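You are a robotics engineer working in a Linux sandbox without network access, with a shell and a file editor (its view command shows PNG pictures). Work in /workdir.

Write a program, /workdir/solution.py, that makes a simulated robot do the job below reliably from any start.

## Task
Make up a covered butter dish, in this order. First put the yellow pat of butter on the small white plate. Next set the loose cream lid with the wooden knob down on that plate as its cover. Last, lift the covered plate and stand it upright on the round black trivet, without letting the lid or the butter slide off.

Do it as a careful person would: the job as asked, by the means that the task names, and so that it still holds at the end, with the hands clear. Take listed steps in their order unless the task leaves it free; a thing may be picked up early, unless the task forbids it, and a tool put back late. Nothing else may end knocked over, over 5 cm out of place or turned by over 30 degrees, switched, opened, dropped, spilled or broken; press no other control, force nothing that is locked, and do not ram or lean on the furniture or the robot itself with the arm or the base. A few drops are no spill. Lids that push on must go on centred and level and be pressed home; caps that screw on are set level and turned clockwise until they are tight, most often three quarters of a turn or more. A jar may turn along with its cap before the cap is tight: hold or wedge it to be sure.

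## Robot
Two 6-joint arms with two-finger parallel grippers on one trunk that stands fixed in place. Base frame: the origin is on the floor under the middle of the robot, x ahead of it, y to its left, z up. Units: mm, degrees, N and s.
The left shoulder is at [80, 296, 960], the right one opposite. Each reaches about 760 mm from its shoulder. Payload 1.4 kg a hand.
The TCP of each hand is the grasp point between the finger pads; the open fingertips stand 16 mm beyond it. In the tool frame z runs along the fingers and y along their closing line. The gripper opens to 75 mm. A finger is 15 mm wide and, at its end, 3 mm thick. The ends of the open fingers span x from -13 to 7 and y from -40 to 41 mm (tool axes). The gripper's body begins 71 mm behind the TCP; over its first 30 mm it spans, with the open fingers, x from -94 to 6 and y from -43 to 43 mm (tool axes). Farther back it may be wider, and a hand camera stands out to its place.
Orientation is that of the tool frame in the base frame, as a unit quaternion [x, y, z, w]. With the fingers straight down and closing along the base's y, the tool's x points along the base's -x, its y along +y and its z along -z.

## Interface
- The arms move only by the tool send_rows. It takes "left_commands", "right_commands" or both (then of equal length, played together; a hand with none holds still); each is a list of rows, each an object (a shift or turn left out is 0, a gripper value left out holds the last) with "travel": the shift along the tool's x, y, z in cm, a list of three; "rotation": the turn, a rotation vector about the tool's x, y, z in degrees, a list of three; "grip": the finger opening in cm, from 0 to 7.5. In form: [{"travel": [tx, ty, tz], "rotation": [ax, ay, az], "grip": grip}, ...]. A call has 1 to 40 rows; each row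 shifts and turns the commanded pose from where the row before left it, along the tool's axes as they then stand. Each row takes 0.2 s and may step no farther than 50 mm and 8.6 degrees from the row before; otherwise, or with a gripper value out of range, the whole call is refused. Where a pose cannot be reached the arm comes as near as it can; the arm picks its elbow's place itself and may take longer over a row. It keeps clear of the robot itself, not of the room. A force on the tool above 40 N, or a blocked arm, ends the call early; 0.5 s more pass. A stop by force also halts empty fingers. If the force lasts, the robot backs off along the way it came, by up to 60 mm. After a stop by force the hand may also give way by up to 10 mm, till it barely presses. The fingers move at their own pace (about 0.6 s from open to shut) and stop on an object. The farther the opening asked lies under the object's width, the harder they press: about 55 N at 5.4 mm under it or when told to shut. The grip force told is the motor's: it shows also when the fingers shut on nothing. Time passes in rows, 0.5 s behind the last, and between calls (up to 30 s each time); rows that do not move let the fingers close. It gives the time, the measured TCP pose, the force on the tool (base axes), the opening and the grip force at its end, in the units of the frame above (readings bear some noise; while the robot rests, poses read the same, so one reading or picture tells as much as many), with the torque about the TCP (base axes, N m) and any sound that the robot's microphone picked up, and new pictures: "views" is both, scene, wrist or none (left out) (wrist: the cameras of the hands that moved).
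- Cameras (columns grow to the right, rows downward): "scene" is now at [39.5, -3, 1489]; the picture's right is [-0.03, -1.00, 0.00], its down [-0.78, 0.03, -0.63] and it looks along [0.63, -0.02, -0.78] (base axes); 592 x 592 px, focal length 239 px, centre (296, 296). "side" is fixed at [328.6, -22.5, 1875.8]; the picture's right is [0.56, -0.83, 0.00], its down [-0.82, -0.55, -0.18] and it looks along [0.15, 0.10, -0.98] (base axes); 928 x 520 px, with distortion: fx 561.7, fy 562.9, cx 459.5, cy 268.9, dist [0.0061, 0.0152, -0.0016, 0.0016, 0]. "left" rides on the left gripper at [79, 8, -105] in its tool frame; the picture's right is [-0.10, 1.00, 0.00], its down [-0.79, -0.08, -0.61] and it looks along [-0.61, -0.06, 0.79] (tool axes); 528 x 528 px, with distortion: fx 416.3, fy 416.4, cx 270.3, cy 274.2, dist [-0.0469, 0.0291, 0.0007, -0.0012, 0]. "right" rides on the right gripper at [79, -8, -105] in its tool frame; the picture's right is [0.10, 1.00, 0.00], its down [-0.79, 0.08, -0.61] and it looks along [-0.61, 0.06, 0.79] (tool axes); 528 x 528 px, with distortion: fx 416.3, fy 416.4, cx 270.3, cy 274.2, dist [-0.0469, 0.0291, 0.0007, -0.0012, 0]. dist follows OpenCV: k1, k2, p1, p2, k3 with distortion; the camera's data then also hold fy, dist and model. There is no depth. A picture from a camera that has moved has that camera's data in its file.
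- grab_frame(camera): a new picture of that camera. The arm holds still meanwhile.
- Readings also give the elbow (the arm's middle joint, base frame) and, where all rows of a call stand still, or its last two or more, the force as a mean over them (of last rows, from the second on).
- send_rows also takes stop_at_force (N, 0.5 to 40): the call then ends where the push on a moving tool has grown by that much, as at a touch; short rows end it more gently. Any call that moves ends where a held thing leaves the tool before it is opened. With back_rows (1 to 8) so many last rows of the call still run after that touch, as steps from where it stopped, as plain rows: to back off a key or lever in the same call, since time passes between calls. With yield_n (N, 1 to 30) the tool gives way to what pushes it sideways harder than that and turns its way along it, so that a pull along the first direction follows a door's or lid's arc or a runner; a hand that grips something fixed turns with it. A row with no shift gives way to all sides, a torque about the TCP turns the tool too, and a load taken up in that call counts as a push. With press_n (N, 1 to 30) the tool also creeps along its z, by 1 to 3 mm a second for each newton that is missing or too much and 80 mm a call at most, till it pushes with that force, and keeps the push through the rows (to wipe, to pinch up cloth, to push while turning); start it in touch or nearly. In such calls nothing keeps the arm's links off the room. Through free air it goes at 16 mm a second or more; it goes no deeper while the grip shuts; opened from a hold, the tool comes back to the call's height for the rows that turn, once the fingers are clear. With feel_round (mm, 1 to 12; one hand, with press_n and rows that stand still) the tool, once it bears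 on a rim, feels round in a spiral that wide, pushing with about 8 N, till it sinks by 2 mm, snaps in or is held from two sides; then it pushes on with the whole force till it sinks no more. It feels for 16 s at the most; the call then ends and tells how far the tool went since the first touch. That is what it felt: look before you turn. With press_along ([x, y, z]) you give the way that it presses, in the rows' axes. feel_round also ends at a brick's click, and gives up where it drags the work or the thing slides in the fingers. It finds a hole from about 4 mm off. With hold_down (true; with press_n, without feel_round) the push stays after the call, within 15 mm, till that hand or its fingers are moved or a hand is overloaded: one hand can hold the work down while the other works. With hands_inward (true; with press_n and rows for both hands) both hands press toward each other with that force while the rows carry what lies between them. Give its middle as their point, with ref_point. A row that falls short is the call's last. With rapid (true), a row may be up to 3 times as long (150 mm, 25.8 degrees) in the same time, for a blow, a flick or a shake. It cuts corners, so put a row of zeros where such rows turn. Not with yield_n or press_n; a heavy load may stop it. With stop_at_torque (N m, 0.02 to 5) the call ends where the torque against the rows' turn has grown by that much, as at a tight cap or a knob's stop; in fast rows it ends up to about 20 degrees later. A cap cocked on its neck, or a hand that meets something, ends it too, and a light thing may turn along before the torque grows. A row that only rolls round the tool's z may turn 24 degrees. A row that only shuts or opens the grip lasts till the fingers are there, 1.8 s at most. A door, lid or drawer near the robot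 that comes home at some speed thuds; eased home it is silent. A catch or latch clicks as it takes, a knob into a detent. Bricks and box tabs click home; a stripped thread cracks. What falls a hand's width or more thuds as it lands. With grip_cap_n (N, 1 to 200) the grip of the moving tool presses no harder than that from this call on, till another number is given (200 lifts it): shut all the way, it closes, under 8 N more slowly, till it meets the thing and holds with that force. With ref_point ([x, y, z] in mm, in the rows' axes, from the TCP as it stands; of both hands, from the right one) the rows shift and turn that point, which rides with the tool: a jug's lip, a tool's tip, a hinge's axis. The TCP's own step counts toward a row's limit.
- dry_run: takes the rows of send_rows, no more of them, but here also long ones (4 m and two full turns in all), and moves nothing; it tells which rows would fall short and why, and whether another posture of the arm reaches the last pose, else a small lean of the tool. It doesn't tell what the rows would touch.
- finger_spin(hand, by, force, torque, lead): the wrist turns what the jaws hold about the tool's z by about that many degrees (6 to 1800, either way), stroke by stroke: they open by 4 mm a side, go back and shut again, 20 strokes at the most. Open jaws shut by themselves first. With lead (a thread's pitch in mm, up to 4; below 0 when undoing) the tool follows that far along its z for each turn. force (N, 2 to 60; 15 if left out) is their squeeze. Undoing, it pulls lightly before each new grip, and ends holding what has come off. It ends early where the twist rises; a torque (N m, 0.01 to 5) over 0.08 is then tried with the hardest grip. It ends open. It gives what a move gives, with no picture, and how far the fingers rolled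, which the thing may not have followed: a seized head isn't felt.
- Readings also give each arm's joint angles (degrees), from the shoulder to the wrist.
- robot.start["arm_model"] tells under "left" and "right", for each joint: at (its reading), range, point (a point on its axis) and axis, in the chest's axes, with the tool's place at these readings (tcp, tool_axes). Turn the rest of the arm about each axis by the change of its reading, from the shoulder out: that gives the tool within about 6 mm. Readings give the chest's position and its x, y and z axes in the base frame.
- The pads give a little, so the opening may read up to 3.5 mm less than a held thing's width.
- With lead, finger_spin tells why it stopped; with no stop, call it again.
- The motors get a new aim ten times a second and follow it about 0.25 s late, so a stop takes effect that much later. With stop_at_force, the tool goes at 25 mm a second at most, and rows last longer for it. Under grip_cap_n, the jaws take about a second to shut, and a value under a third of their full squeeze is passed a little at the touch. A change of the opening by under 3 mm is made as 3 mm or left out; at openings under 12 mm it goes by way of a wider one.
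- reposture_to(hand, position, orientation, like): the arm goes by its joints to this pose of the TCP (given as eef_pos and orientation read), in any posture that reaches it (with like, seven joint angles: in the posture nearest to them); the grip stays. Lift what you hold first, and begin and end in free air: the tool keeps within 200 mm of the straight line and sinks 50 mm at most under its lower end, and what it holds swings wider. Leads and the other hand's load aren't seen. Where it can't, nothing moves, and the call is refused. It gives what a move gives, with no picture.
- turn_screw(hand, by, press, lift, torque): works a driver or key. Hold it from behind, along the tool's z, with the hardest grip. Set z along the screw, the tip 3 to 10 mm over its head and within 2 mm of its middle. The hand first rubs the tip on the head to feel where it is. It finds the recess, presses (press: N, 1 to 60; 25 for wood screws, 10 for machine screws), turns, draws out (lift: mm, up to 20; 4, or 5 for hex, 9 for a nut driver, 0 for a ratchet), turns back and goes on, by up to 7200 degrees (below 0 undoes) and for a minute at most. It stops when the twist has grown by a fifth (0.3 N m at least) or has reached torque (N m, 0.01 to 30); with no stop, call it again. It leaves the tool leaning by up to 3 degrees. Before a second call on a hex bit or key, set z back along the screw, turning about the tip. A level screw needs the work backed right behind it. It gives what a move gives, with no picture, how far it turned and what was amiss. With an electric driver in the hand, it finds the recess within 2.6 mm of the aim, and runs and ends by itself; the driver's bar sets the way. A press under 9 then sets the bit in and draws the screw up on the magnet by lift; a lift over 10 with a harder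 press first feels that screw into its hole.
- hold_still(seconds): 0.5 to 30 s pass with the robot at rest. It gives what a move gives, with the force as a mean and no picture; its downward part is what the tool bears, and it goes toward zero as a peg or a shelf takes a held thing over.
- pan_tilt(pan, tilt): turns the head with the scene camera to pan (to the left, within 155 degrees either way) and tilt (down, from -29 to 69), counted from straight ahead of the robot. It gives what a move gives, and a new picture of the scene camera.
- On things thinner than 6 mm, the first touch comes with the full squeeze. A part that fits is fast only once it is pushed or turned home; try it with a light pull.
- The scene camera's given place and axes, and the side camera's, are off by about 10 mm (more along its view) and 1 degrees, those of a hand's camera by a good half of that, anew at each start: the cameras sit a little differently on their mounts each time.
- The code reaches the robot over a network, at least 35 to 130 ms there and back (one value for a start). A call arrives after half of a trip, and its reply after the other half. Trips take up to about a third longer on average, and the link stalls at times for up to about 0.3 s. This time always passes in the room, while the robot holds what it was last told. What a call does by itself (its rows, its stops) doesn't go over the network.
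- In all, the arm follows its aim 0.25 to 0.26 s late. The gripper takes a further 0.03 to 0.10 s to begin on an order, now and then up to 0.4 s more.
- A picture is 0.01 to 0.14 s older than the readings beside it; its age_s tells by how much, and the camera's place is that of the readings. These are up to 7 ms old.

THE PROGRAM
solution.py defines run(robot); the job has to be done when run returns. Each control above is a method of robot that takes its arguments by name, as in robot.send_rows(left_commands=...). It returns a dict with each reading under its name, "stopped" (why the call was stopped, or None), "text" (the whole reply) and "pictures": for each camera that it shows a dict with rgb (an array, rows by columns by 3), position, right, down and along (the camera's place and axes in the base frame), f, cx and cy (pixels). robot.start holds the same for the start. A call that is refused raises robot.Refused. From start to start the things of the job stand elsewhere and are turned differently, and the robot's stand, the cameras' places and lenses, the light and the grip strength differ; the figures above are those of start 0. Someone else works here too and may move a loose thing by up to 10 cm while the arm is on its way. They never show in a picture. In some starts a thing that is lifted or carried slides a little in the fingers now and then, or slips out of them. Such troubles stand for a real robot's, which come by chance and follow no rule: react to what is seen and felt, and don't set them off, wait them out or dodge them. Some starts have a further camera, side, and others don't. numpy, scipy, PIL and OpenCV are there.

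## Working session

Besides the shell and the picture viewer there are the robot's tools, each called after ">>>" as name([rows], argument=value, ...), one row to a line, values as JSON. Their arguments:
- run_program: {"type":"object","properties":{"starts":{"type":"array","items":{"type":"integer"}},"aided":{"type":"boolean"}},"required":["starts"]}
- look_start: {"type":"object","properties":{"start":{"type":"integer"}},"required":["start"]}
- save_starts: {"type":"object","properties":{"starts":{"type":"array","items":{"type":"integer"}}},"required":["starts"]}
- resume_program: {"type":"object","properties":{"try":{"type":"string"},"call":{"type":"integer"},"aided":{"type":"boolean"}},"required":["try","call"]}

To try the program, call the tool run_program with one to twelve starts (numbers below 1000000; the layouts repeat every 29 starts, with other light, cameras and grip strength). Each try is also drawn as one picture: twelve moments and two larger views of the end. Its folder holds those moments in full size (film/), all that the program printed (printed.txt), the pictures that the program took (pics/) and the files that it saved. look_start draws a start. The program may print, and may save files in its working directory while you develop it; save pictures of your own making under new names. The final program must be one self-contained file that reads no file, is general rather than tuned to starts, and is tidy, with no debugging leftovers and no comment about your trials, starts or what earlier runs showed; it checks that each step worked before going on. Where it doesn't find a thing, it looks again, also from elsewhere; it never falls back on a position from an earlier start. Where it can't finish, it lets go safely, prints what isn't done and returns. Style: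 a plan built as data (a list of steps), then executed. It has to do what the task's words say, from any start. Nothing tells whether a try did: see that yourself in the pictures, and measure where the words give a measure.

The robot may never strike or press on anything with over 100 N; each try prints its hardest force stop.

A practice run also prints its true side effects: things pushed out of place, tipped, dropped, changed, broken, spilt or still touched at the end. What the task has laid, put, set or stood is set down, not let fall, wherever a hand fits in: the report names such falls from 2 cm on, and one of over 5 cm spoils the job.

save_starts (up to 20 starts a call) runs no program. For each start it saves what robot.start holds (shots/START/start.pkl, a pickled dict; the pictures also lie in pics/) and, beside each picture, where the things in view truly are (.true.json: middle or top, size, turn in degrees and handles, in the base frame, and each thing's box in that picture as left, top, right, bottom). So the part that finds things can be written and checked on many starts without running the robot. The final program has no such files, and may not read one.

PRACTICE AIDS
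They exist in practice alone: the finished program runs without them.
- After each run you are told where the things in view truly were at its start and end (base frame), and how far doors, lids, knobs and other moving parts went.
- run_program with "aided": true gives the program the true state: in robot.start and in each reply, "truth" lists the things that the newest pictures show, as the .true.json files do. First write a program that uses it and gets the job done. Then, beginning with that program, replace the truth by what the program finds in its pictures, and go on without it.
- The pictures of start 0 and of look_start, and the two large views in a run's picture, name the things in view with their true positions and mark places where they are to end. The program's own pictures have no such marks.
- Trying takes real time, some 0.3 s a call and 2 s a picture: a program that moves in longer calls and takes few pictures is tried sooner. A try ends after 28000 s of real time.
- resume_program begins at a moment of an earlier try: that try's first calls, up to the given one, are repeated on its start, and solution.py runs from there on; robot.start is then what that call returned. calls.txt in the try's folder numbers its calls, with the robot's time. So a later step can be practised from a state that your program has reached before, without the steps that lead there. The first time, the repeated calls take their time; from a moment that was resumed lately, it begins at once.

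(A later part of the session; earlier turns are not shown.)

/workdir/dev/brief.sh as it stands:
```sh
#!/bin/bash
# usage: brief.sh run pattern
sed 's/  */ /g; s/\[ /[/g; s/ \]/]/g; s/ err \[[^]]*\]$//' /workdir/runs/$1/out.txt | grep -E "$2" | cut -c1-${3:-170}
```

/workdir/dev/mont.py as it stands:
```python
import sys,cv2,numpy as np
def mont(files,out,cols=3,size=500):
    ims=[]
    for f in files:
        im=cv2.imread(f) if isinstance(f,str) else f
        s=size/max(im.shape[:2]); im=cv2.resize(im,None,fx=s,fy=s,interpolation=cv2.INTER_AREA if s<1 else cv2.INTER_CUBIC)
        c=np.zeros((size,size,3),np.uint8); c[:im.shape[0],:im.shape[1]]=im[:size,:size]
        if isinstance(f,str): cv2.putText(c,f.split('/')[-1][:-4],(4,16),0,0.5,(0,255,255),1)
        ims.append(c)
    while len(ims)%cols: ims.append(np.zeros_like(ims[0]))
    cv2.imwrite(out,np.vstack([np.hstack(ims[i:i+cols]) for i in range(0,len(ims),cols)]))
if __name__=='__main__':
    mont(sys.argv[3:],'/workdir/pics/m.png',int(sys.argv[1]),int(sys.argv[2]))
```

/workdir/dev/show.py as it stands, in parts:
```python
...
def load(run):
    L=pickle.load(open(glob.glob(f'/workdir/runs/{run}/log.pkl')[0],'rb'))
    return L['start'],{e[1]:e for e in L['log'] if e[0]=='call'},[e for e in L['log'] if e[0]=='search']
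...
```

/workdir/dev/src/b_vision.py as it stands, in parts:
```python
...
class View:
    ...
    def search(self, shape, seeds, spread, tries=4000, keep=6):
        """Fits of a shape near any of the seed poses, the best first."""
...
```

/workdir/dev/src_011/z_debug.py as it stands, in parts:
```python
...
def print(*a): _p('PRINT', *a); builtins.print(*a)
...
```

View /workdir/pics/m.png

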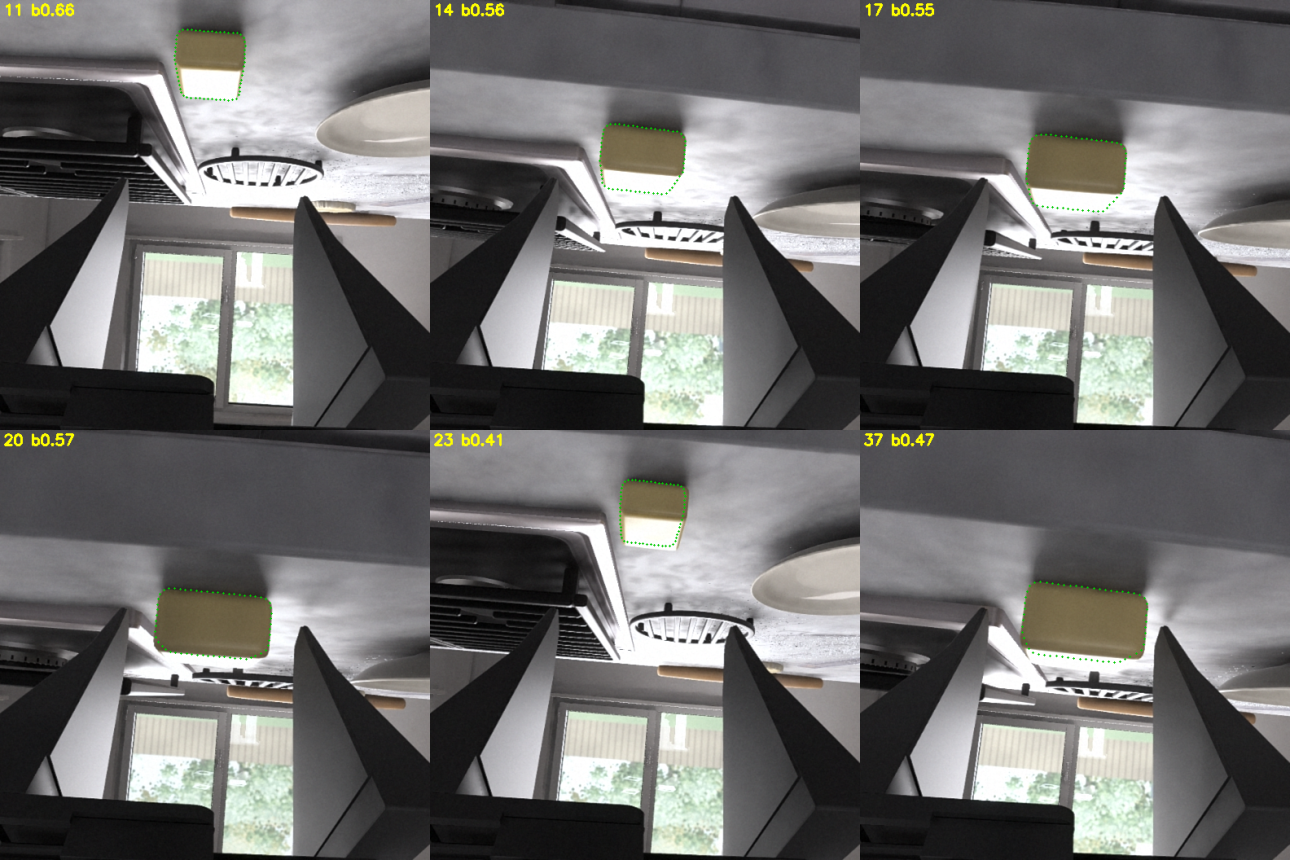

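```bash
cd /workdir/dev; python - <<'E'
import pickle, numpy as np
d=pickle.load(open('/workdir/runs/014_start5/log.pkl','rb'))
for e in d['log']:
    if e[0]=='call' and 96<=e[1]<=100 and e[2]=='send_rows':
        r=e[4]; rows=e[3]['left_commands']
        print(e[1], [(np.round(x.get('travel',0),2).tolist(), np.round(x.get('rotation',0),1).tolist(), x.get('grip')) for x in rows][:4], len(rows))
        print('   ', r['time_s'], r['left_eef_pos'], r['left_ft_force'], r['left_wrist_torque'], r['left_joint angles'], r['left_opening'], r['stopped'])
        for t in r.get('truth',[]):
            if t['name'] in ('side plate',): print('     ', t['centre'], t.get('tilt'))
d=pickle.load(open('/workdir/runs/014_start15/log.pkl','rb'))
for e in d['log']:
    if e[0]=='call' and e[1] in (11,17,20):
        im=e[4]['pictures']['right']['rgb']; c={11:(258,105),17:(270,245),20:(270,280)}[e[1]]
        print(im[c[1]-12:c[1]+24:3,c[0]].tolist())
E
./brief.sh 014_start5 '==|!!|PRINT|grip|grasp|move|note plate|hold' 150 | awk '$1>=104' | head -30; python show.py 3 430 014_start5 95r 97r 97 
```

```text
96 [([0.01, 0.02, 1.24], [0.1, -0.1, 0.0], None)] 1
    146.8 [347.3, 209.6, 939.7] [3.1, 1.7, 2.2] [0.05, 0.11, -0.06] [3.3, -33.2, 0.0, 164.8, -10.4, 79.4, 83.7] 28.2 None
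      [432.0, 186.0, 920.0] 0
98 [(0, 0, 1.6), (0, 0, None)] 2
    148.3 [347.7, 210.1, 940.0] [-1.1, 0.5, 1.5] [-0.02, 0.05, -0.02] [3.3, -33.2, 0.0, 164.8, -10.5, 79.4, 83.7] 16.4 None
      [432.0, 186.0, 920.0] 0
99 [([0.02, -0.5, 1.11], [0.6, 0.1, 0.1], None)] 1
    149.4 [353.1, 207.2, 933.2] [0.4, 1.0, 0.0] [-0.01, 0.07, -0.01] [4.0, -29.4, 0.0, 164.9, -14.0, 79.9, 83.9] 16.4 stopped in row 1 (left hand): the force on the tool passed its limit at 40 N (the readings are from after the stop); the commanded pose is now the measured one
      [432.0, 186.0, 920.0] 0
100 [([-0.02, -1.49, -0.79], [0.5, -0.1, 0.1], None), ([0.01, -2.13, -1.31], [-0.0, 0.0, -0.0], None), ([0.01, -2.13, -1.31], [-0.0, 0.0, -0.0], None), ([0.01, -1.1, -0.68], [0.0, -0.0, 0.0], None)] 4
    150.8 [353.7, 207.1, 1007.3] [0.2, -0.4, -4.9] [0.02, -0.13, 0.06] [4.0, -38.4, 0.0, 150.3, 9.6, 79.9, 83.9] 16.4 None
      [432.0, 186.0, 920.0] 0
[[255, 255, 255], [252, 253, 254], [255, 255, 255], [254, 255, 254], [255, 255, 255], [255, 255, 255], [255, 253, 253], [255, 255, 255], [255, 255, 255], [255, 255, 255], [215, 212, 216], [237, 238, 243]]
[[127, 113, 83], [253, 248, 237], [255, 254, 255], [255, 255, 255], [254, 255, 255], [255, 255, 255], [255, 255, 255], [254, 255, 255], [255, 253, 253], [255, 255, 255], [234, 236, 241], [222, 221, 225]]
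[[111, 100, 76], [110, 96, 71], [112, 99, 73], [170, 162, 146], [255, 255, 253], [254, 255, 255], [254, 254, 255], [254, 253, 255], [219, 217, 221], [227, 226, 229], [43, 41, 43], [47, 46, 46]]
PRINT Setback: the left arm was stopped: stopped in row 1 (left hand): the force on the tool passed its limit at 40 N (the readings are from after the
104 grip (75,) 75.0 0.0 t 163.7
105 move r [300 -200 1110] by [157 216 81] err [-1.2 -3.4 0.6] 1.0 F [1.2 -1.6 1.5] w 75.0 m88
106 note plate 0.82 [428.7 184.8 908.2] inn [0.5 -0. 0.2] 0.4 -true [-3.3 -1.2 -1.8]
107 grip (40,) 40.3 0.0 t 170.6
108 move l [263 234 1003] by [94 -207 -29] err [-2.4 1.2 2.2] 0.5 F [2.1 -0.5 3.3] w 40.3 m61
109 note plate 0.85 [428.4 185.1 908.] inn [-0. 0.4 -0.8] 0.5 -true [-3.6 -0.9 -2.]
109 grasp left [351.9 206.8 929.2] lean 58 skew 0 m31 clear 27 cpu 0.0
110 grip (28,) 28.5 0.0 t 176.6
111 move l [310 220 957] by [51 0 -49] err [1.6 -1.9 0.3] 0.3 F [-1. 2.6 2.9] w 28.5 m33
112 move l [315 218 953] by [4 2 -4] err [0.5 1.8 -2.] 0.4 F [-0.7 -2.5 3.6] w 28.5 m32
113 note plate 0.81 [428.8 185.1 907.7] inn [0.3 0.2 0.4] 0.2 -true [-3.2 -0.9 -2.3]
114 move l [327 215 945] by [12 -1 -3] err [-0.8 -0.4 -2.5] 0.6 F [-0.8 1.6 2.8] w 28.5 m31
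115 move l [333 213 942] by [7 0 -1] err [0.3 -0.6 -2.9] 0.5 F [-3.3 -0.2 -1.4] w 28.5 m31
116 move l [333 213 942] by [0 1 3] err [0.5 0.7 -1.3] 0.3 F [3.8 -1.1 -2.6] w 28.5 m31
117 note plate 0.80 [428.7 185. 907.7] inn [-0.2 0. 0.1] 0.4 -true [-3.3 -1. -2.3]
118 move l [343 210 935] by [10 -1 -6] err [0.1 -0.1 -0.7] 0.1 F [-3.4 -0.8 -2.3] w 28.5 m31
119 note plate 0.82 [428.4 184.3 907.6] inn [-0.4 -1.1 0.] 0.5 -true [-3.6 -1.7 -2.4]
120 grip (16,) 16.4 0.0 t 185.0
121 move l [352 206 929] by [9 -1 -4] err [-0.3 -0.1 0.4] 0.3 F [-3.5 0.7 0.5] w 16.4 m31
122 note plate 0.81 [428.9 183.9 907.2] inn [1.3 -0.9 -0.6] 0.1 -true [-3.1 -2.1 -2.8]
123 grip (0, 200) 2.5 59.3 t 188.4
123 == carry []
124 move l [350 207 966] by [0 0 40] err [1.1 1. 3.6] 0.7 F [1.1 -1.3 -8.] w 2.5 m54
126 hold [-1.9 -22.7 81.1] up [-0.4 -48.9 -29.8] at [428.7 185.7 945.9] tilt 0.8 (1) -true [-3.3 -0.3 -5.1] True
127 move l [468 188 968] by [118 12 -2] err [1.9 -0.3 2.4] 0.1 F [-5.2 0.2 -3.7] w 2.5 m94
129 hold [-2.1 -22.1 81.5] up [-0.6 -49.2 -29.4] at [548.1 168.9 946.2] tilt 1.0 (1) -true [-2.9 -1.1 -6.8] True
130 move l [587 178 968] by [117 17 -3] err [2.5 -0.3 7.] 1.1 F [-6.9 0.8 -3.1] w 2.5 m84
132 hold [-2. -21.6 81.] up [-0.8 -49.3 -29.2] at [669.4 160.1 956.7] tilt 0.8 (0) -true [-2.6 1.1 -3.3] True
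133 move l [706 178 965] by [113 23 -13] err [1.8 -0.4 4.7] 0.6 F [-6. -0.9 -3.6] w 2.5 m46
```

View /workdir/pics/m.png

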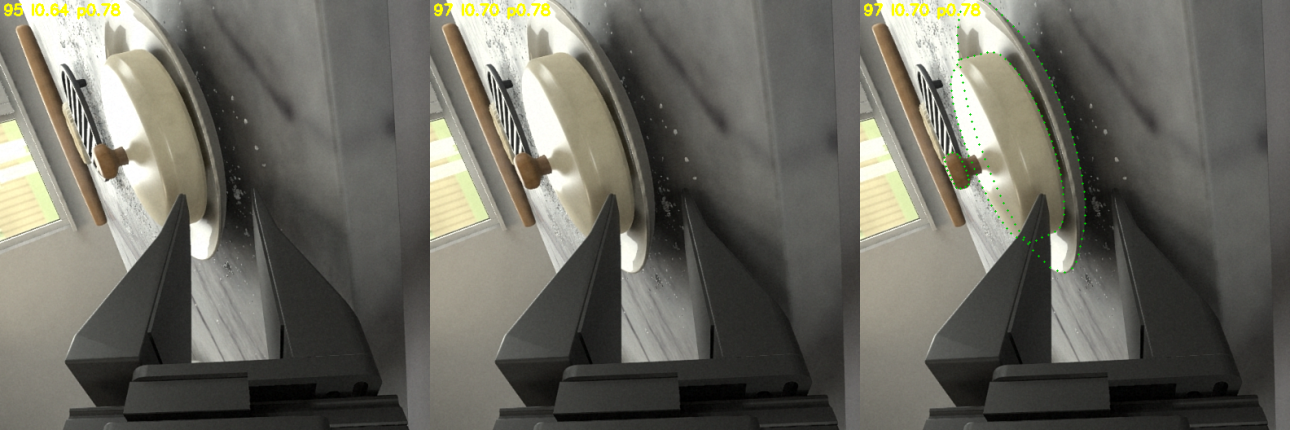

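```bash
cd /workdir/dev; python - <<'E'
import pickle, numpy as np
for run,h,a,b in (('014_start2','left',110,127),('014_start8','right',178,200)):
    d=pickle.load(open(f'/workdir/runs/{run}/log.pkl','rb'))
    for e in d['log']:
        if e[0]=='call' and a<=e[1]<=b and e[2]=='send_rows':
            r=e[4]; T={t['name']:t for t in r.get('truth',[])}
            print(e[1], len(e[3][h+'_commands']), r['time_s'], r[h+'_eef_pos'], r[h+'_opening'], r[h+'_gripper_force'], *[(n[:5],T[n]['centre'],T[n].get('tilt')) for n in ('side plate','lid','butter pat') if n in T])
E
python show.py 3 430 014_start2 113 116 127 014_start8 186 188 190
```

```text
111 7 159.6 [395.0, 167.2, 944.2] 1.7 58.1 ('side ', [471.0, 142.0, 920.0], 0) ('lid', [473.0, 144.0, 946.0], 3) ('butte', [460.0, 133.0, 927.0], None)
112 13 162.8 [397.1, 168.0, 985.0] 1.8 57.6 ('side ', [471.0, 142.0, 957.0], 2) ('lid', [475.0, 145.0, 982.0], 4) ('butte', [461.0, 134.0, 964.0], None)
115 19 167.9 [506.3, 130.8, 987.7] 1.0 58.8 ('side ', [588.0, 107.0, 942.0], 11) ('lid', [593.0, 109.0, 968.0], 11) ('butte', [577.0, 99.0, 951.0], None)
117 6 170.1 [506.2, 130.9, 987.7] 1.3 58.2 ('side ', [584.0, 109.0, 932.0], 19) ('lid', [593.0, 109.0, 957.0], 20) ('butte', [574.0, 100.0, 942.0], None)
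118 9 172.5 [508.1, 130.5, 1011.3] 1.6 58.0 ('side ', [582.0, 109.0, 947.0], 26) ('lid', [595.0, 108.0, 969.0], 28) ('butte', [574.0, 99.0, 957.0], None)
119 20 177.1 [397.7, 165.2, 1024.2] 1.7 57.7 ('side ', [471.0, 139.0, 962.0], 25) ('lid', [483.0, 138.0, 984.0], 27) ('butte', [463.0, 130.0, 972.0], None)
120 27 183.3 [397.9, 165.8, 963.7] 0.6 57.7 ('side ', [480.0, 136.0, 925.0], 7) ('lid', [487.0, 137.0, 950.0], 9) ('butte', [469.0, 127.0, 933.0], None)
121 5 184.9 [396.9, 166.2, 957.4] 0.6 58.4 ('side ', [480.0, 136.0, 923.0], 4) ('lid', [485.0, 137.0, 948.0], 6) ('butte', [469.0, 128.0, 930.0], None)
122 4 186.2 [396.7, 165.6, 956.1] 0.6 58.1 ('side ', [479.0, 136.0, 922.0], 3) ('lid', [485.0, 137.0, 947.0], 5) ('butte', [468.0, 128.0, 930.0], None)
123 8 188.4 [393.0, 167.2, 948.0] 0.6 58.0 ('side ', [477.0, 137.0, 920.0], 0) ('lid', [482.0, 140.0, 946.0], 2) ('butte', [466.0, 129.0, 927.0], None)
124 2 189.4 [391.1, 168.1, 940.5] 15.9 1.4 ('side ', [477.0, 137.0, 921.0], 1) ('lid', [481.0, 140.0, 947.0], 2) ('butte', [466.0, 129.0, 928.0], None)
125 7 191.4 [354.8, 183.7, 943.1] 15.6 0.0 ('side ', [456.0, 147.0, 920.0], 0) ('lid', [461.0, 150.0, 946.0], 3) ('butte', [445.0, 139.0, 927.0], None)
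126 7 193.4 [300.8, 204.0, 1010.9] 15.6 0.1 ('side ', [456.0, 147.0, 920.0], 0) ('lid', [461.0, 150.0, 946.0], 3) ('butte', [445.0, 139.0, 927.0], None)
179 7 285.0 [686.7, -146.3, 947.2] 2.2 56.5 ('side ', [762.0, -132.0, 939.0], 2) ('lid', [761.0, -130.0, 965.0], 2) ('butte', [761.0, -129.0, 946.0], None)
180 16 288.8 [688.5, -145.3, 982.3] 2.2 55.9 ('side ', [763.0, -130.0, 969.0], 2) ('lid', [764.0, -128.0, 995.0], 2) ('butte', [762.0, -127.0, 976.0], None)
181 4 290.2 [686.3, -147.2, 990.8] 2.2 56.7 ('side ', [761.0, -132.0, 977.0], 2) ('lid', [761.0, -130.0, 1003.0], 2) ('butte', [760.0, -128.0, 985.0], None)
183 19 295.0 [586.6, -91.2, 995.4] 2.2 55.7 ('side ', [658.0, -66.0, 984.0], 1) ('lid', [658.0, -65.0, 1010.0], 1) ('butte', [657.0, -63.0, 991.0], None)
185 18 299.5 [485.9, -58.3, 1000.2] 2.2 56.4 ('side ', [554.0, -23.0, 992.0], 2) ('lid', [552.0, -22.0, 1018.0], 2) ('butte', [551.0, -21.0, 999.0], None)
187 14 303.1 [484.0, -56.8, 951.5] 2.2 56.0 ('side ', [551.0, -20.0, 945.0], 2) ('lid', [549.0, -20.0, 970.0], 2) ('butte', [549.0, -18.0, 952.0], None)
188 2 304.1 [484.6, -58.4, 942.1] 2.2 56.1 ('side ', [551.0, -21.0, 934.0], 1) ('lid', [550.0, -20.0, 959.0], 1) ('butte', [549.0, -18.0, 941.0], None)
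190 6 306.2 [484.6, -58.5, 942.0] 2.2 55.9 ('side ', [551.0, -21.0, 934.0], 1) ('lid', [550.0, -20.0, 959.0], 1) ('butte', [549.0, -18.0, 941.0], None)
191 5 307.8 [485.0, -59.0, 951.7] 2.2 56.1 ('side ', [551.0, -21.0, 942.0], 1) ('lid', [550.0, -21.0, 968.0], 1) ('butte', [549.0, -19.0, 949.0], None)
192 2 308.7 [484.1, -58.1, 957.9] 2.2 56.2 ('side ', [551.0, -21.0, 949.0], 1) ('lid', [550.0, -21.0, 974.0], 1) ('butte', [549.0, -19.0, 956.0], None)
193 38 317.1 [688.5, -145.9, 963.7] 2.2 56.1 ('side ', [763.0, -128.0, 955.0], 2) ('lid', [762.0, -126.0, 981.0], 2) ('butte', [761.0, -125.0, 962.0], None)
194 2 318.1 [688.8, -145.7, 960.4] 2.2 56.0 ('side ', [763.0, -128.0, 951.0], 2) ('lid', [762.0, -126.0, 977.0], 2) ('butte', [762.0, -125.0, 959.0], None)
195 1 318.9 [688.6, -145.6, 954.5] 2.2 56.1 ('side ', [763.0, -128.0, 945.0], 2) ('lid', [762.0, -126.0, 970.0], 2) ('butte', [762.0, -125.0, 952.0], None)
196 1 319.7 [688.5, -145.4, 954.9] 2.2 55.9 ('side ', [763.0, -128.0, 944.0], 2) ('lid', [762.0, -126.0, 970.0], 2) ('butte', [762.0, -125.0, 951.0], None)
197 5 321.2 [686.2, -147.4, 947.6] 2.2 56.0 ('side ', [761.0, -129.0, 939.0], 2) ('lid', [760.0, -128.0, 965.0], 2) ('butte', [759.0, -126.0, 946.0], None)
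198 2 323.2 [685.8, -146.1, 947.6] 16.2 0.0 ('side ', [761.0, -130.0, 938.0], 0) ('lid', [761.0, -129.0, 963.0], 0) ('butte', [760.0, -127.0, 945.0], None)
199 7 325.2 [657.2, -153.8, 958.4] 16.2 0.0 ('side ', [761.0, -130.0, 938.0], 0) ('lid', [761.0, -129.0, 963.0], 0) ('butte', [760.0, -127.0, 945.0], None)
200 7 327.2 [596.8, -169.1, 1024.7] 16.2 0.2 ('side ', [761.0, -130.0, 938.0], 0) ('lid', [761.0, -129.0, 963.0], 0) ('butte', [760.0, -127.0, 945.0], None)
no picture at 188
no picture at 190
```

View /workdir/pics/m.png

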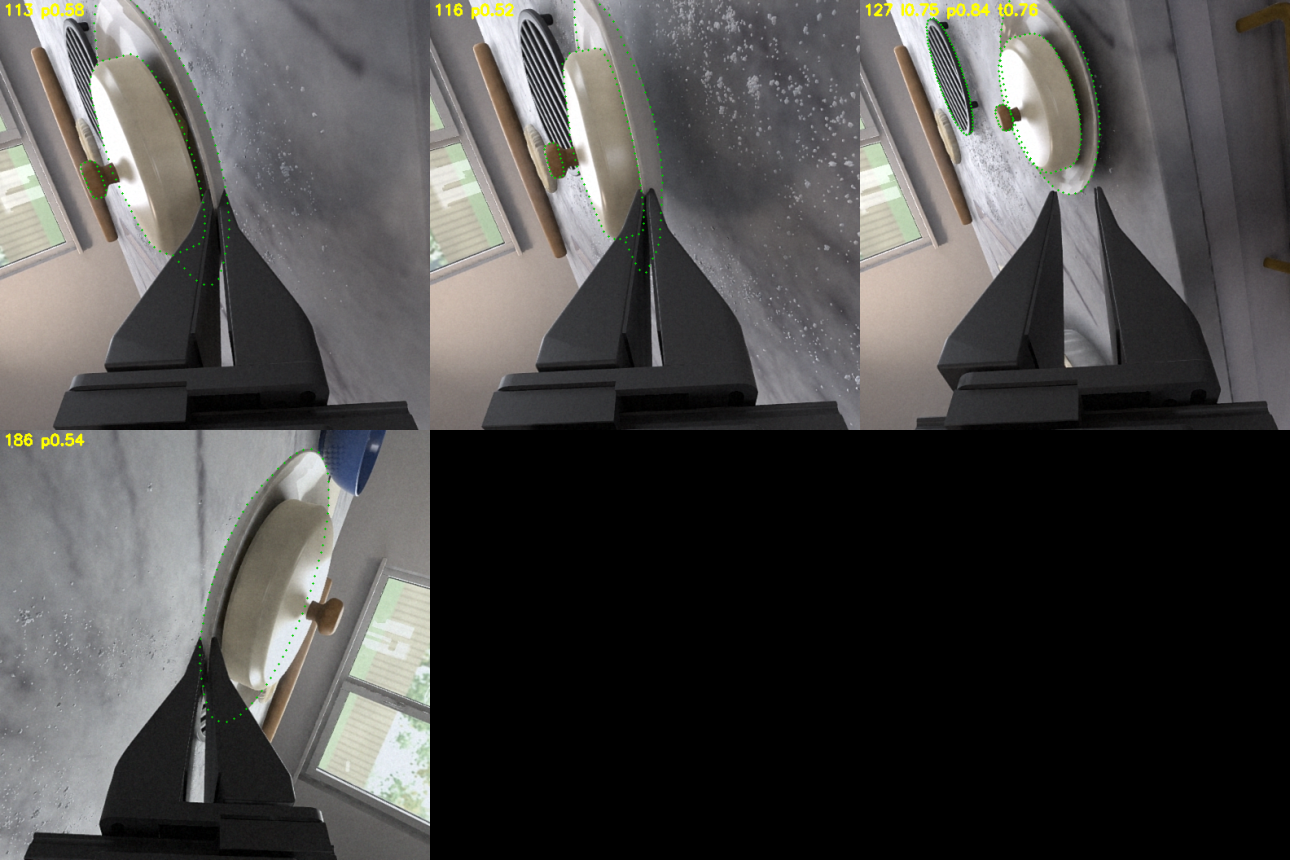

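```bash
cd /workdir/dev; ./brief.sh 014_start2 '==|!!|PRINT|grip|grasp|move|hold|held|note (butter|plate)' 150 | sed -n 22,62p; ./brief.sh 014_start8 'fit|hold' | awk '$1>=186 && $1<=190';  python - <<'E'
import pickle, numpy as np
for run,h,a,b in (('014_start2','left',20,50),('014_start2','left',78,92),('014_start2','left',170,180)):
    d=pickle.load(open(f'/workdir/runs/{run}/log.pkl','rb'))
    for e in d['log']:
        if e[0]=='call' and a<=e[1]<=b and e[2]=='send_rows':
            r=e[4]; T={t['name']:t for t in r.get('truth',[])}
            print(e[1], *[(n[:5],T[n]['centre'],T[n].get('tilt')) for n in ('side plate','lid','butter pat') if n in T])
E
```

```text
16 move r [501 -111 947] by [3 -3 -3] err [-1.4 -0.5 -4.3] 0.7 F [-5.6 -0.3 -1.2] w 70.0 m68
17 move r [501 -111 947] by [1 1 4] err [0.3 1.1 -1.8] 0.4 F [3.8 1.1 -1.2] w 70.0 m68
18 move r [501 -111 947] by [0 -1 2] err [1.8 -0.3 -1.5] 0.2 F [4.8 2.4 0.9] w 70.0 m68
19 move r [501 -111 947] by [-2 0 2] err [0.7 0.8 -1.6] 0.2 F [4.9 0.7 -0.8] w 70.0 m68
20 note butter 0.64 [522.2 -117.7 912.4] inn [-0.5 0.1 0.8] 0.4 -true [-1.8 2.3 2.4]
21 move r [512 -114 937] by [8 -7 -8] err [-0.5 0. 4.3] 1.0 F [-4.9 -1. -0.8] w 70.0 m66
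22 move r [517 -116 932] by [5 -3 -9] err [0.9 -0.6 0.1] 0.4 F [-7.7 -0.7 -1.3] w 70.0 m66
23 note butter 0.63 [521. -118.9 912.6] inn [-0.2 -1. -1.2] 0.3 -true [-3. 1.1 2.6]
24 grip (0, 3.5) 36.8 4.0 t 39.6
24 == carry []
25 move r [518 -117 968] by [0 0 33] err [-0.2 -0.1 -6.] 0.6 F [0.2 0.1 -2.3] w 36.7 m59
26 move r [518 -117 968] by [0 0 6] err [0.6 0.5 1.2] 0.3 F [-1.6 -0.7 -3.7] w 36.7 m59
28 note plate 0.81 [464. 144.8 912.4] inn [1. -0.5 -0.2] 0.4 -true [-6. 2.8 2.4]
28 hold [16.3 -1. 26.3] up [-51.6 -0.5 -25.] at [526.8 -120.2 938.9] tilt 15.9 (None) -true [1.8 -1.2 -4.1] True
29 move r [503 8 971] by [58 111 2] err [-0.5 -2.1 4.4] 0.5 F [-1.7 -0.7 1.1] w 36.7 m67
31 note plate 0.79 [464. 144.8 912.2] inn [0.6 -0.5 -0.3] 0.4 -true [-6. 2.8 2.2]
31 hold [16.4 -1.1 25.9] up [-51.6 -0.3 -24.8] at [515.6 8.8 946.9] tilt 8.0 (None) -true [4.6 5.8 -2.1] True
32 move r [482 70 974] by [26 62 -1] err [-1.4 -0.5 -0.7] 0.5 F [-2.4 -0.7 0.5] w 36.7 m68
34 note plate 0.79 [463.8 144.8 912.1] inn [0.3 -0.4 -0.1] 0.3 -true [-6.2 2.8 2.1]
34 hold [16.2 -1. 26.6] up [-51.7 -0.3 -24.7] at [494.7 76.2 945.5] tilt 4.5 (None) -true [5.7 10.2 -1.5] True
35 move r [452 133 973] by [27 65 0] err [0.5 0.8 2.] 0.6 F [-8.9 -0.5 -0.8] w 36.7 m67
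37 note plate 0.76 [463.9 144.8 911.9] inn [0.8 -0.5 -0.4] 0.3 -true [-6.1 2.8 1.9]
37 hold [17.7 -1.2 23.7] up [-51.9 -0.2 -24.4] at [461.6 143.4 948.5] tilt 0.2 (None) -true [4.6 12.4 0.5] True
38 move r [454 135 955] by [3 -1 -19] err [2. 0.4 3.4] 0.7 F [-0.6 0.3 0.8] w 36.7 m69
39 move r [454 135 955] by [-2 0 -3] err [1.4 0.8 1.8] 0.5 F [-0.8 -0.3 1.5] w 36.7 m69
41 note plate 0.76 [463.9 144.8 911.8] inn [0.7 -0.7 -0.5] 0.3 -true [-6.1 2.8 1.8]
41 hold [10.2 0.2 23.1] up [-50.6 0.5 -26.8] at [465. 149.6 937.8] tilt 3.2 (None) -true [5. 14.6 6.8] True
42 move r [454 133 944] by [-3 -3 -13] err [2.2 0.7 4.7] 1.1 F [-4.8 0.2 0.2] w 36.7 m67
43 move r [454 133 944] by [-2 -1 -5] err [2.2 -0.1 3.3] 0.6 F [-7.6 0.9 1.1] w 36.7 m67
44 move r [454 133 944] by [-2 0 -3] err [1. 0.5 2.2] 0.2 F [-1.8 0.2 1.] w 36.7 m67
45 move r [454 133 937] by [-1 -1 -9] err [1.2 0.2 9.9] 0.7 F [3.5 0.3 7.8] w 36.7 m68
45 == release []
46 grip (52.7,) 52.7 0.0 t 63.7
47 move r [433 111 963] by [-31 0 16] err [-3.2 -0.3 -20.4] 2.2 F [4.5 0.7 -0.9] w 52.7 m75
48 move r [388 62 1012] by [-63 0 70] err [-3.6 -0.2 -2.5] 1.2 F [5.2 -0.3 1.] w 52.7 m85
49 note butter 0.75 [463.3 143.2 917.3] inn [-0.9 -4.2 5.6] 0.8 -true [4.3 9.2 1.3]
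49 note plate 0.72 [467.3 147.3 909.3] inn [5.5 0.7 1.9] 1.0 -true [-2.7 5.3 -0.7]
49 == survey []
50 move l [238 461 1030] by [60 114 -30] err [0.6 -1. -0.8] 0.8 F [-2.7 -1.2 -1.9] w 75.0 m43
51 move r [238 -461 1030] by [241 -486 27] err [0.6 -0.9 0.4] 0.5 F [0.7 1.8 -1.3] w 52.7 m43
52 note plate 0.91 [466.8 147.6 909.5] inn [-1.1 0.6 0.3] 0.8 -true [-3.2 5.6 -0.5]
186 fit plate 1 0.54 [553.5 -23.5 974.9] tilt 0.9 -true [-0.5 -0.5 -7.1]
186 hold [-0.9 23.6 78.8] up [1.5 48.7 -30.2] at [553. -23.7 975.] tilt 0.8 (2) -true [-1. -0.7 -7.] True
189 fit plate 1 0.52 [563.3 -33. 936.2] tilt 13.3 -true [12.3 -12. 12.2]
21 ('side ', [470.0, 142.0, 920.0], 0) ('lid', [539.0, 320.0, 932.0], 0) ('butte', [524.0, -120.0, 921.0], None)
22 ('side ', [470.0, 142.0, 920.0], 0) ('lid', [539.0, 320.0, 932.0], 0) ('butte', [524.0, -120.0, 921.0], None)
24 ('side ', [470.0, 142.0, 920.0], 0) ('lid', [539.0, 320.0, 932.0], 0) ('butte', [524.0, -119.0, 921.0], None)
25 ('side ', [470.0, 142.0, 920.0], 0) ('lid', [539.0, 320.0, 932.0], 0) ('butte', [524.0, -119.0, 947.0], None)
26 ('side ', [470.0, 142.0, 920.0], 0) ('lid', [539.0, 320.0, 932.0], 0) ('butte', [525.0, -119.0, 954.0], None)
29 ('side ', [470.0, 142.0, 920.0], 0) ('lid', [539.0, 320.0, 932.0], 0) ('butte', [511.0, 3.0, 960.0], None)
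32 ('side ', [470.0, 142.0, 920.0], 0) ('lid', [539.0, 320.0, 932.0], 0) ('butte', [489.0, 66.0, 958.0], None)
35 ('side ', [470.0, 142.0, 920.0], 0) ('lid', [539.0, 320.0, 932.0], 0) ('butte', [457.0, 131.0, 959.0], None)
38 ('side ', [470.0, 142.0, 920.0], 0) ('lid', [539.0, 320.0, 932.0], 0) ('butte', [461.0, 135.0, 944.0], None)
39 ('side ', [470.0, 142.0, 920.0], 0) ('lid', [539.0, 320.0, 932.0], 0) ('butte', [460.0, 135.0, 942.0], None)
42 ('side ', [470.0, 142.0, 920.0], 0) ('lid', [539.0, 320.0, 932.0], 0) ('butte', [459.0, 134.0, 934.0], None)
43 ('side ', [470.0, 142.0, 920.0], 0) ('lid', [539.0, 320.0, 932.0], 0) ('butte', [460.0, 134.0, 933.0], None)
44 ('side ', [470.0, 142.0, 920.0], 0) ('lid', [539.0, 320.0, 932.0], 0) ('butte', [459.0, 133.0, 931.0], None)
45 ('side ', [470.0, 142.0, 920.0], 0) ('lid', [539.0, 320.0, 932.0], 0) ('butte', [459.0, 133.0, 933.0], None)
46 ('side ', [470.0, 142.0, 920.0], 0) ('lid', [539.0, 320.0, 932.0], 0) ('butte', [459.0, 134.0, 927.0], None)
47 ('side ', [470.0, 142.0, 920.0], 0) ('lid', [539.0, 320.0, 932.0], 0) ('butte', [459.0, 134.0, 927.0], None)
48 ('side ', [470.0, 142.0, 920.0], 0) ('lid', [539.0, 320.0, 932.0], 0) ('butte', [459.0, 134.0, 927.0], None)
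50 ('side ', [470.0, 142.0, 920.0], 0) ('lid', [539.0, 320.0, 932.0], 0) ('butte', [459.0, 134.0, 927.0], None)
80 ('side ', [470.0, 142.0, 920.0], 0) ('lid', [471.0, 146.0, 956.0], 1) ('butte', [459.0, 134.0, 927.0], None)
83 ('side ', [470.0, 142.0, 920.0], 0) ('lid', [472.0, 145.0, 951.0], 1) ('butte', [459.0, 134.0, 927.0], None)
84 ('side ', [470.0, 142.0, 920.0], 0) ('lid', [471.0, 145.0, 946.0], 1) ('butte', [459.0, 134.0, 927.0], None)
85 ('side ', [470.0, 142.0, 920.0], 0) ('lid', [472.0, 143.0, 945.0], 2) ('butte', [460.0, 133.0, 927.0], None)
86 ('side ', [470.0, 142.0, 920.0], 0) ('lid', [472.0, 144.0, 945.0], 2) ('butte', [459.0, 134.0, 927.0], None)
87 ('side ', [470.0, 142.0, 920.0], 0) ('lid', [472.0, 144.0, 945.0], 2) ('butte', [459.0, 134.0, 927.0], None)
89 ('side ', [470.0, 142.0, 920.0], 0) ('lid', [473.0, 145.0, 945.0], 2) ('butte', [459.0, 134.0, 927.0], None)
90 ('side ', [470.0, 142.0, 920.0], 0) ('lid', [473.0, 145.0, 945.0], 3) ('butte', [459.0, 134.0, 927.0], None)
92 ('side ', [470.0, 142.0, 920.0], 0) ('lid', [473.0, 145.0, 945.0], 3) ('butte', [459.0, 134.0, 927.0], None)
170 ('side ', [796.0, 57.0, 938.0], 0) ('lid', [802.0, 60.0, 964.0], 2) ('butte', [786.0, 48.0, 945.0], None)
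171 ('side ', [796.0, 57.0, 938.0], 0) ('lid', [801.0, 60.0, 964.0], 2) ('butte', [785.0, 48.0, 945.0], None)
172 ('side ', [796.0, 57.0, 938.0], 0) ('lid', [801.0, 60.0, 964.0], 2) ('butte', [785.0, 48.0, 945.0], None)
174 ('side ', [796.0, 57.0, 938.0], 0) ('lid', [801.0, 60.0, 964.0], 2) ('butte', [785.0, 48.0, 945.0], None)
175 ('side ', [796.0, 57.0, 938.0], 0) ('lid', [801.0, 60.0, 964.0], 2) ('butte', [785.0, 48.0, 945.0], None)
```

```bash
cd /workdir/dev; python show.py 3 430 014_start2 23 27 36 40 41 014_start8 189
```

```text
(no output)
```

View /workdir/pics/m.png

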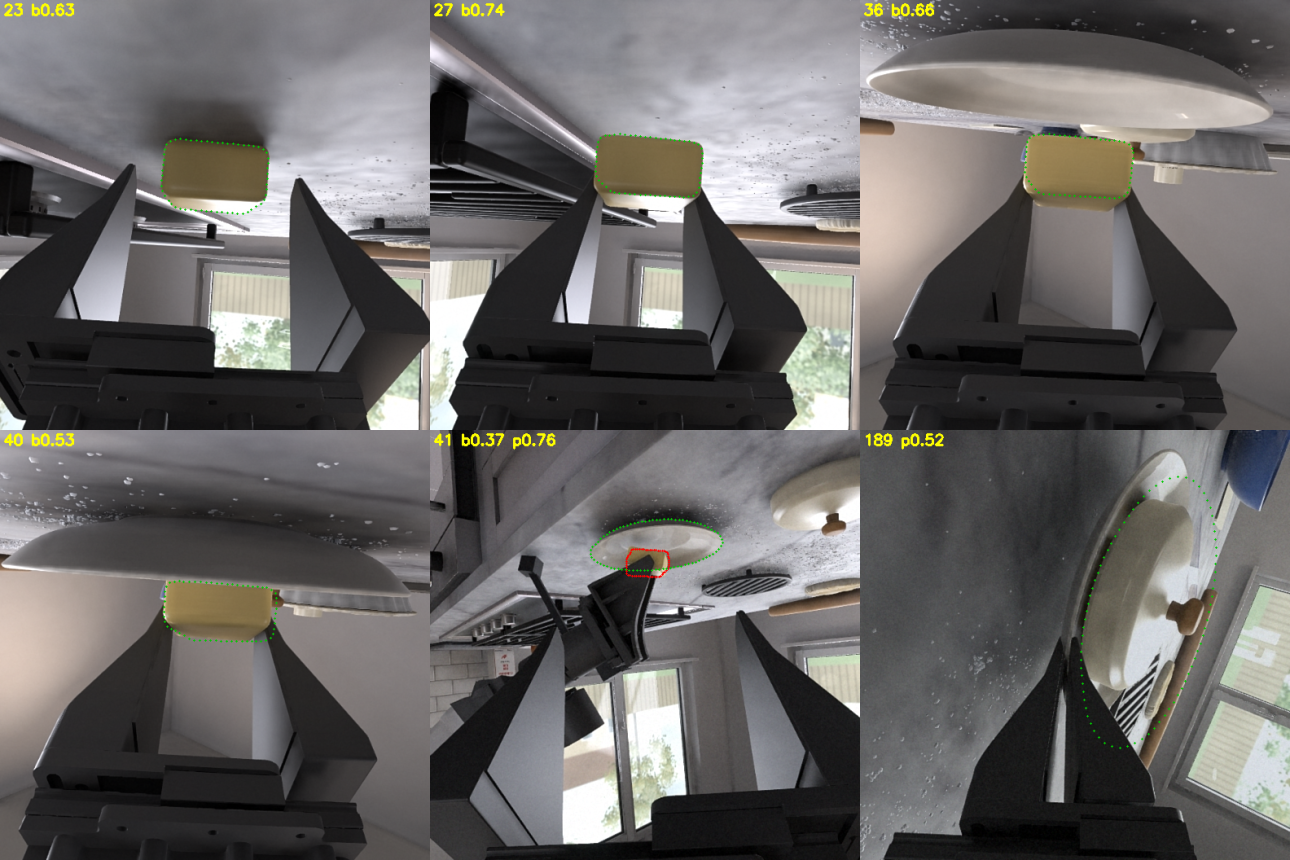

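```bash
cd /workdir/dev; cp -r src src_014; for r in $(ls ../runs | grep -E '^01[234]_'); do ./brief.sh $r 'move|==|grip' 150 | grep -B2 -A2 '== release' | sed -E 's/^[0-9]+ move . \[[^]]*\] by \[[^]]*\] err (\[[^]]*\]) [0-9.]+ F (\[[^]]*\]) w ([0-9.]+).*/\1 w\3/' | grep -v -E 'grip|==' | tr '\n' ' ' | sed 's/--/\n/g' | awk -v r=$r '{print r, $0}'; done | awk '{print $1, $5, $4, $8, "->", $10, $12}' | tr -d '[]' | sort -k2.2n | column -c 200
```

```text
bash: column: command not found
```

```bash
cd /workdir/dev; cat > sd.py <<'E'
import re,glob,sys
for f in sorted(glob.glob(f'/workdir/runs/{sys.argv[1]}_*/out.txt')):
    L=[l for l in open(f) if re.search(r' move | == release',l)]; o=[]
    for i,l in enumerate(L):
        if 'release' in l:
            g=lambda s,k:[float(x) for x in re.search(k+r' \[([^]]*)\]',s).group(1).split()]
            o.append(f"w{L[i-1].split(' w ')[1].split()[0]:>4} ez{g(L[i-2],'err')[2]:4.0f}{g(L[i-1],'err')[2]:3.0f} Fz{g(L[i-1],' F')[2]:3.0f} ->{g(L[i+1],'err')[2]:4.0f}")
    print(f.split('/')[3][:11].ljust(11),' | '.join(o))
E
python sd.py '01[234]'
```

```text
012_start0  w36.9 ez   1  2 Fz  0 ->  -4 | w20.3 ez   1  2 Fz  1 ->  -2 | w 2.3 ez  -0  3 Fz  5 ->  -7 | w 2.3 ez  -0  2 Fz  4 ->  -4 | w 2.5 ez  -2  2 Fz  3 ->   1 | w20.5 ez  -2  0 Fz  1 ->  -1 | w20.5 ez   0  2 Fz  3 ->  -3 | w20.3 ez  -0 -1 Fz  3 ->  -5 | w20.3 ez   1  1 Fz  3 ->  -6 | w 1.9 ez  -1  2 Fz  4 ->   0 | w20.3 ez  -1 -0 Fz  2 ->  -6 | w20.3 ez  -1  1 Fz  3 ->  -3
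012_start1  w40.7 ez   0  4 Fz  1 ->  -9 | w 0.0 ez  -1 -7 Fz  0 ->  -2 | w 0.0 ez   1 -9 Fz  0 ->  -3 | w20.5 ez   1  3 Fz  2 ->  -2 | w 1.4 ez  -4  2 Fz  2 ->  -0
012_start14 w36.3 ez  -0  1 Fz  2 ->  -3 | w20.4 ez   2  0 Fz  2 ->   2 | w 2.2 ez  -0  1 Fz  3 ->  -2 | w 1.9 ez  -1 -0 Fz  2 ->  -1 | w 1.9 ez  -2  3 Fz  0 -> -10 | w 2.2 ez  -0  2 Fz  2 -> -11
012_start17 w36.3 ez  -1 -1 Fz  3 ->  -7 | w19.9 ez  -2  3 Fz  3 ->  -8 | w 2.0 ez  -0  2 Fz  3 -> -15
012_start3  w37.0 ez  -2  0 Fz  3 ->  -7 | w 0.0 ez  -1  2 Fz  1 ->  -4 | w20.4 ez  -0  2 Fz  0 ->   1 | w 2.2 ez   2  2 Fz  1 -> -10
012_start4  w43.3 ez   1  4 Fz  1 ->  -1 | w20.3 ez  -1  2 Fz  3 ->  -1 | w 2.3 ez  -4  1 Fz  2 ->  -6
012_start6  w36.8 ez   0 -0 Fz  2 ->  -2 | w20.5 ez  -1  3 Fz  1 ->  -2 | w 1.6 ez  -1  2 Fz  2 ->  -8
012_start7  w42.1 ez   2  0 Fz  4 ->  -3 | w19.8 ez  -0  2 Fz  3 -> -12 | w 1.7 ez   2  2 Fz  3 ->  -9
013_start0  w37.0 ez   1  1 Fz  1 ->  -8 | w20.3 ez  -2  2 Fz -1 ->  -1 | w 2.3 ez  -1  2 Fz  2 -> -14
013_start11 w37.2 ez  -0  1 Fz  4 ->  -6 | w20.6 ez   2  1 Fz  3 -> -10 | w 1.9 ez   1  2 Fz  1 ->  -9
013_start12 w42.6 ez  -2  0 Fz  0 ->  -4 | w20.1 ez  -0  1 Fz  2 ->   1 | w 1.5 ez  -3  3 Fz  1 ->  -5
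013_start13 w37.0 ez  -0 -0 Fz  2 ->  -1 | w20.3 ez   2  2 Fz  3 ->  -2 | w 1.7 ez  -2  1 Fz  5 ->  -5
013_start14 w37.4 ez  -2  2 Fz  3 ->  -2 | w20.4 ez   0 -0 Fz  4 ->  -8 | w 2.2 ez  -3  3 Fz  1 ->  -8
013_start9  w37.9 ez   3  3 Fz  3 ->  -9 | w 2.4 ez   1  2 Fz -2 ->  -0 | w20.4 ez  -2  2 Fz  3 ->  -6 | w 2.4 ez  -1  2 Fz  2 ->  -6
014_start10 w30.6 ez   0  2 Fz  2 ->  -2 | w20.3 ez  -2  2 Fz  3 ->  -3 | w 1.5 ez   1  1 Fz  1 ->  -6
014_start15 w70.2 ez   3  3 Fz 19 -> -22 | w37.0 ez   2  2 Fz  0 ->  -6 | w20.4 ez   1  2 Fz  2 ->  -9 | w 2.4 ez   1  2 Fz  4 -> -19
014_start16 w43.5 ez  -2  1 Fz  1 ->  -5 | w20.3 ez   1  1 Fz  3 ->  -6 | w 2.6 ez   1  2 Fz  2 -> -14
014_start18 w43.7 ez  -1  3 Fz  2 ->  -6 | w20.2 ez  -2  1 Fz -1 ->  -2 | w 2.5 ez   1  2 Fz  2 -> -16
014_start19 w42.7 ez   1  5 Fz  6 -> -10 | w20.5 ez   1  1 Fz  0 ->  -4 | w 2.3 ez  -1  2 Fz  1 -> -15
014_start2  w36.7 ez   2 10 Fz  8 -> -20 | w20.5 ez  -0  1 Fz  3 ->  -4 | w 0.6 ez   3  6 Fz  6 -> -16 | w 1.8 ez  -4  4 Fz  1 ->  -1
014_start5  w36.9 ez   1  0 Fz  1 ->  -1 | w20.1 ez   1  1 Fz  4 ->  -3 | w 2.2 ez  -2  1 Fz  2 -> -11
014_start8  w42.7 ez  -1 -2 Fz  3 ->  -5 | w20.5 ez  -2 -1 Fz -1 ->  -1 | w 2.2 ez  -1  3 Fz  1 -> -10 | w 2.2 ez  -2  1 Fz  1 ->  -8
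```

```bash
cd /workdir/dev; for r in 013_start0 014_start16 014_start19; do ./brief.sh $r '==|move|hold|held|note (plate|trivet)' 150 | tac | sed '/== survey/,$!d' | head -16 | tac; echo; done
```

```text
122 hold [-2.6 -20.4 79.8] up [-1. -50.2 -27.6] at [771.4 28.3 945.3] tilt 1.1 (1) -true [9.4 4.3 -4.7] True
123 move l [693 55 955] by [-2 -1 -9] err [1.8 -0.5 3.7] 0.4 F [-2.6 0.1 -3.1] w 2.3 m39
124 move l [693 55 955] by [-2 1 -4] err [1.8 0.7 3.7] 0.5 F [2.3 0.2 -0.9] w 2.3 m39
125 move l [693 55 955] by [-2 -1 -4] err [-0.2 0.2 -1.1] 0.3 F [2.3 0. -2.7] w 2.3 m39
127 held 0.68 inn [1.9 2.3 -0.1] shift [0.2 0.4 0.2]
127 note trivet 0.50 [768.9 28. 905.6] inn [0.3 -0.1 -0.2] 0.3 -true [3.9 3. -4.4]
127 hold [-2.6 -20.2 79.8] up [-1. -50.4 -27.3] at [768.6 29. 933.1] tilt 0.6 (0) -true [8.6 4. -4.9] True
128 move l [694 55 950] by [0 -1 -4] err [-1.6 -0.6 -3.1] 0.9 F [-3.9 0.2 -1.8] w 2.3 m40
129 move l [694 55 950] by [2 1 3] err [-0.6 0.6 -2.6] 0.3 F [-1.8 0. -0.9] w 2.3 m40
130 move l [694 55 950] by [1 -1 3] err [-0.3 -0.5 -1.] 0.1 F [-5.7 -0.8 -2.2] w 2.3 m40
131 move l [694 55 943] by [-2 1 -10] err [1. 0.5 1.7] 1.1 F [-2.8 -0. 2.4] w 2.3 m41
131 == release []
133 move l [666 66 960] by [-31 0 16] err [-1.7 -0.7 -14.1] 1.6 F [6.3 0.5 -0.7] w 16.3 m53
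134 move l [603 90 1010] by [-65 0 64] err [0.2 -1. 0.4] 0.2 F [5.5 -0.7 -0.2] w 16.3 m70
135 note plate 0.83 [763.4 31. 923.7] inn [-6.3 3.4 -0.3] 0.7 -true [11.4 5. -4.3]
135 == survey []

119 hold [-4.2 -21.3 80.3] up [0.2 -50.3 -27.4] at [660.6 39.7 939.9] tilt 1.7 (1) -true [9.6 23.7 -6.1] True
120 move l [691 58 960] by [102 29 -2] err [-0.4 0.1 1.2] 0.4 F [-12.7 -1. -4.6] w 2.6 m42
122 held 0.60 inn [2.7 -1.6 0.6] shift [-0.2 -1.1 0.9]
122 note trivet 0.75 [767. 35.1 905.3] inn [-1.3 1.1 -0.] 0.3 -true [2. 23.1 -4.7]
122 hold [-4.1 -21.6 80.3] up [0. -50.1 -27.7] at [767.5 32.5 943.3] tilt 0.9 (1) -true [9.5 26.5 -4.7] True
123 move l [690 60 954] by [-1 2 -8] err [-0.4 -0.3 1.1] 0.3 F [-6.8 -1.2 -2.6] w 2.6 m42
125 held 0.54 inn [2.2 -0.1 -1.2] shift [-0.1 -0.2 -0.3]
125 note trivet 0.72 [766.9 35.3 905.2] inn [-0.5 0.1 0.1] 0.3 -true [1.9 23.3 -4.8]
125 hold [-4.2 -21.4 80.1] up [0.3 -50.3 -27.4] at [766.3 35.1 934.8] tilt 0.6 (1) -true [8.3 26.1 -5.2] True
126 move l [690 60 949] by [0 1 -6] err [0.1 -0.3 1.4] 0.5 F [-0.3 -0.4 -0.6] w 2.6 m44
127 move l [690 60 942] by [-2 0 -12] err [1.1 -0.1 1.8] 1.0 F [-0.1 0.5 2.1] w 2.6 m44
127 == release []
129 move l [662 70 960] by [-31 0 16] err [-2. 1.5 -13.5] 1.8 F [7. -0.7 -1.2] w 15.4 m56
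130 move l [600 94 1010] by [-64 -2 63] err [-0.4 2.2 2.3] 0.4 F [6.2 -0.7 0.1] w 15.4 m72
131 note plate 0.67 [763.5 36.4 923.4] inn [-3.3 1.8 -2.2] 0.4 -true [11.5 23.4 -4.6]
131 == survey []

128 held 0.72 inn [0.2 -0. -1.1] shift [-0.1 0.1 -0.8]
128 note trivet 0.83 [821.3 -157.7 907.] inn [-1. 0.1 -0.] 0.2 -true [-2.7 11.3 -3.]
128 hold [-0.4 22.2 78.] up [-0.1 49.2 -29.4] at [822. -156.7 942.9] tilt 0.2 (0) -true [-1. 10.3 -2.1] True
129 move r [744 -172 957] by [-1 -1 -7] err [0.9 -1. 5.5] 0.2 F [1.3 -0.8 -1.4] w 2.5 m27
130 move r [744 -172 957] by [-1 1 -6] err [-0.9 1. -2.3] 0.5 F [5.9 -1.4 -1.1] w 2.5 m27
131 move r [744 -172 957] by [1 -1 2] err [0. 0. -1.1] 0.2 F [4.4 -1.2 -1.7] w 2.5 m27
133 held 0.72 inn [1.8 1.3 -1.6] shift [-0.2 0.6 -0.5]
133 note trivet 0.81 [821. -157.9 906.9] inn [-0.6 0.2 0.3] 0.2 -true [-3. 11.1 -3.1]
133 hold [-0.4 22.1 77.8] up [-0.1 49.2 -29.3] at [820.9 -156.8 934.4] tilt 0.0 (0) -true [-1.1 9.2 -1.6] True
134 move r [744 -172 952] by [0 -1 -3] err [0.5 1.6 -0.9] 0.4 F [-8.9 0.7 -2.4] w 2.5 m28
135 move r [744 -172 945] by [-3 -2 -10] err [1.1 -0. 2.3] 0.9 F [-9.8 0.5 1.4] w 2.3 m29
135 == release []
137 move r [715 -178 964] by [-30 0 18] err [-1.3 0.8 -14.6] 1.6 F [8. -0.9 -0.5] w 16.4 m43
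138 move r [652 -190 1017] by [-63 -1 67] err [-2. 0.8 -2.6] 0.4 F [7.1 -0.2 0.4] w 16.4 m60
139 note plate 0.90 [814.7 -159.3 924.9] inn [-8.5 -2.1 0.2] 0.3 -true [2.7 7.7 -3.1]
139 == survey []
```

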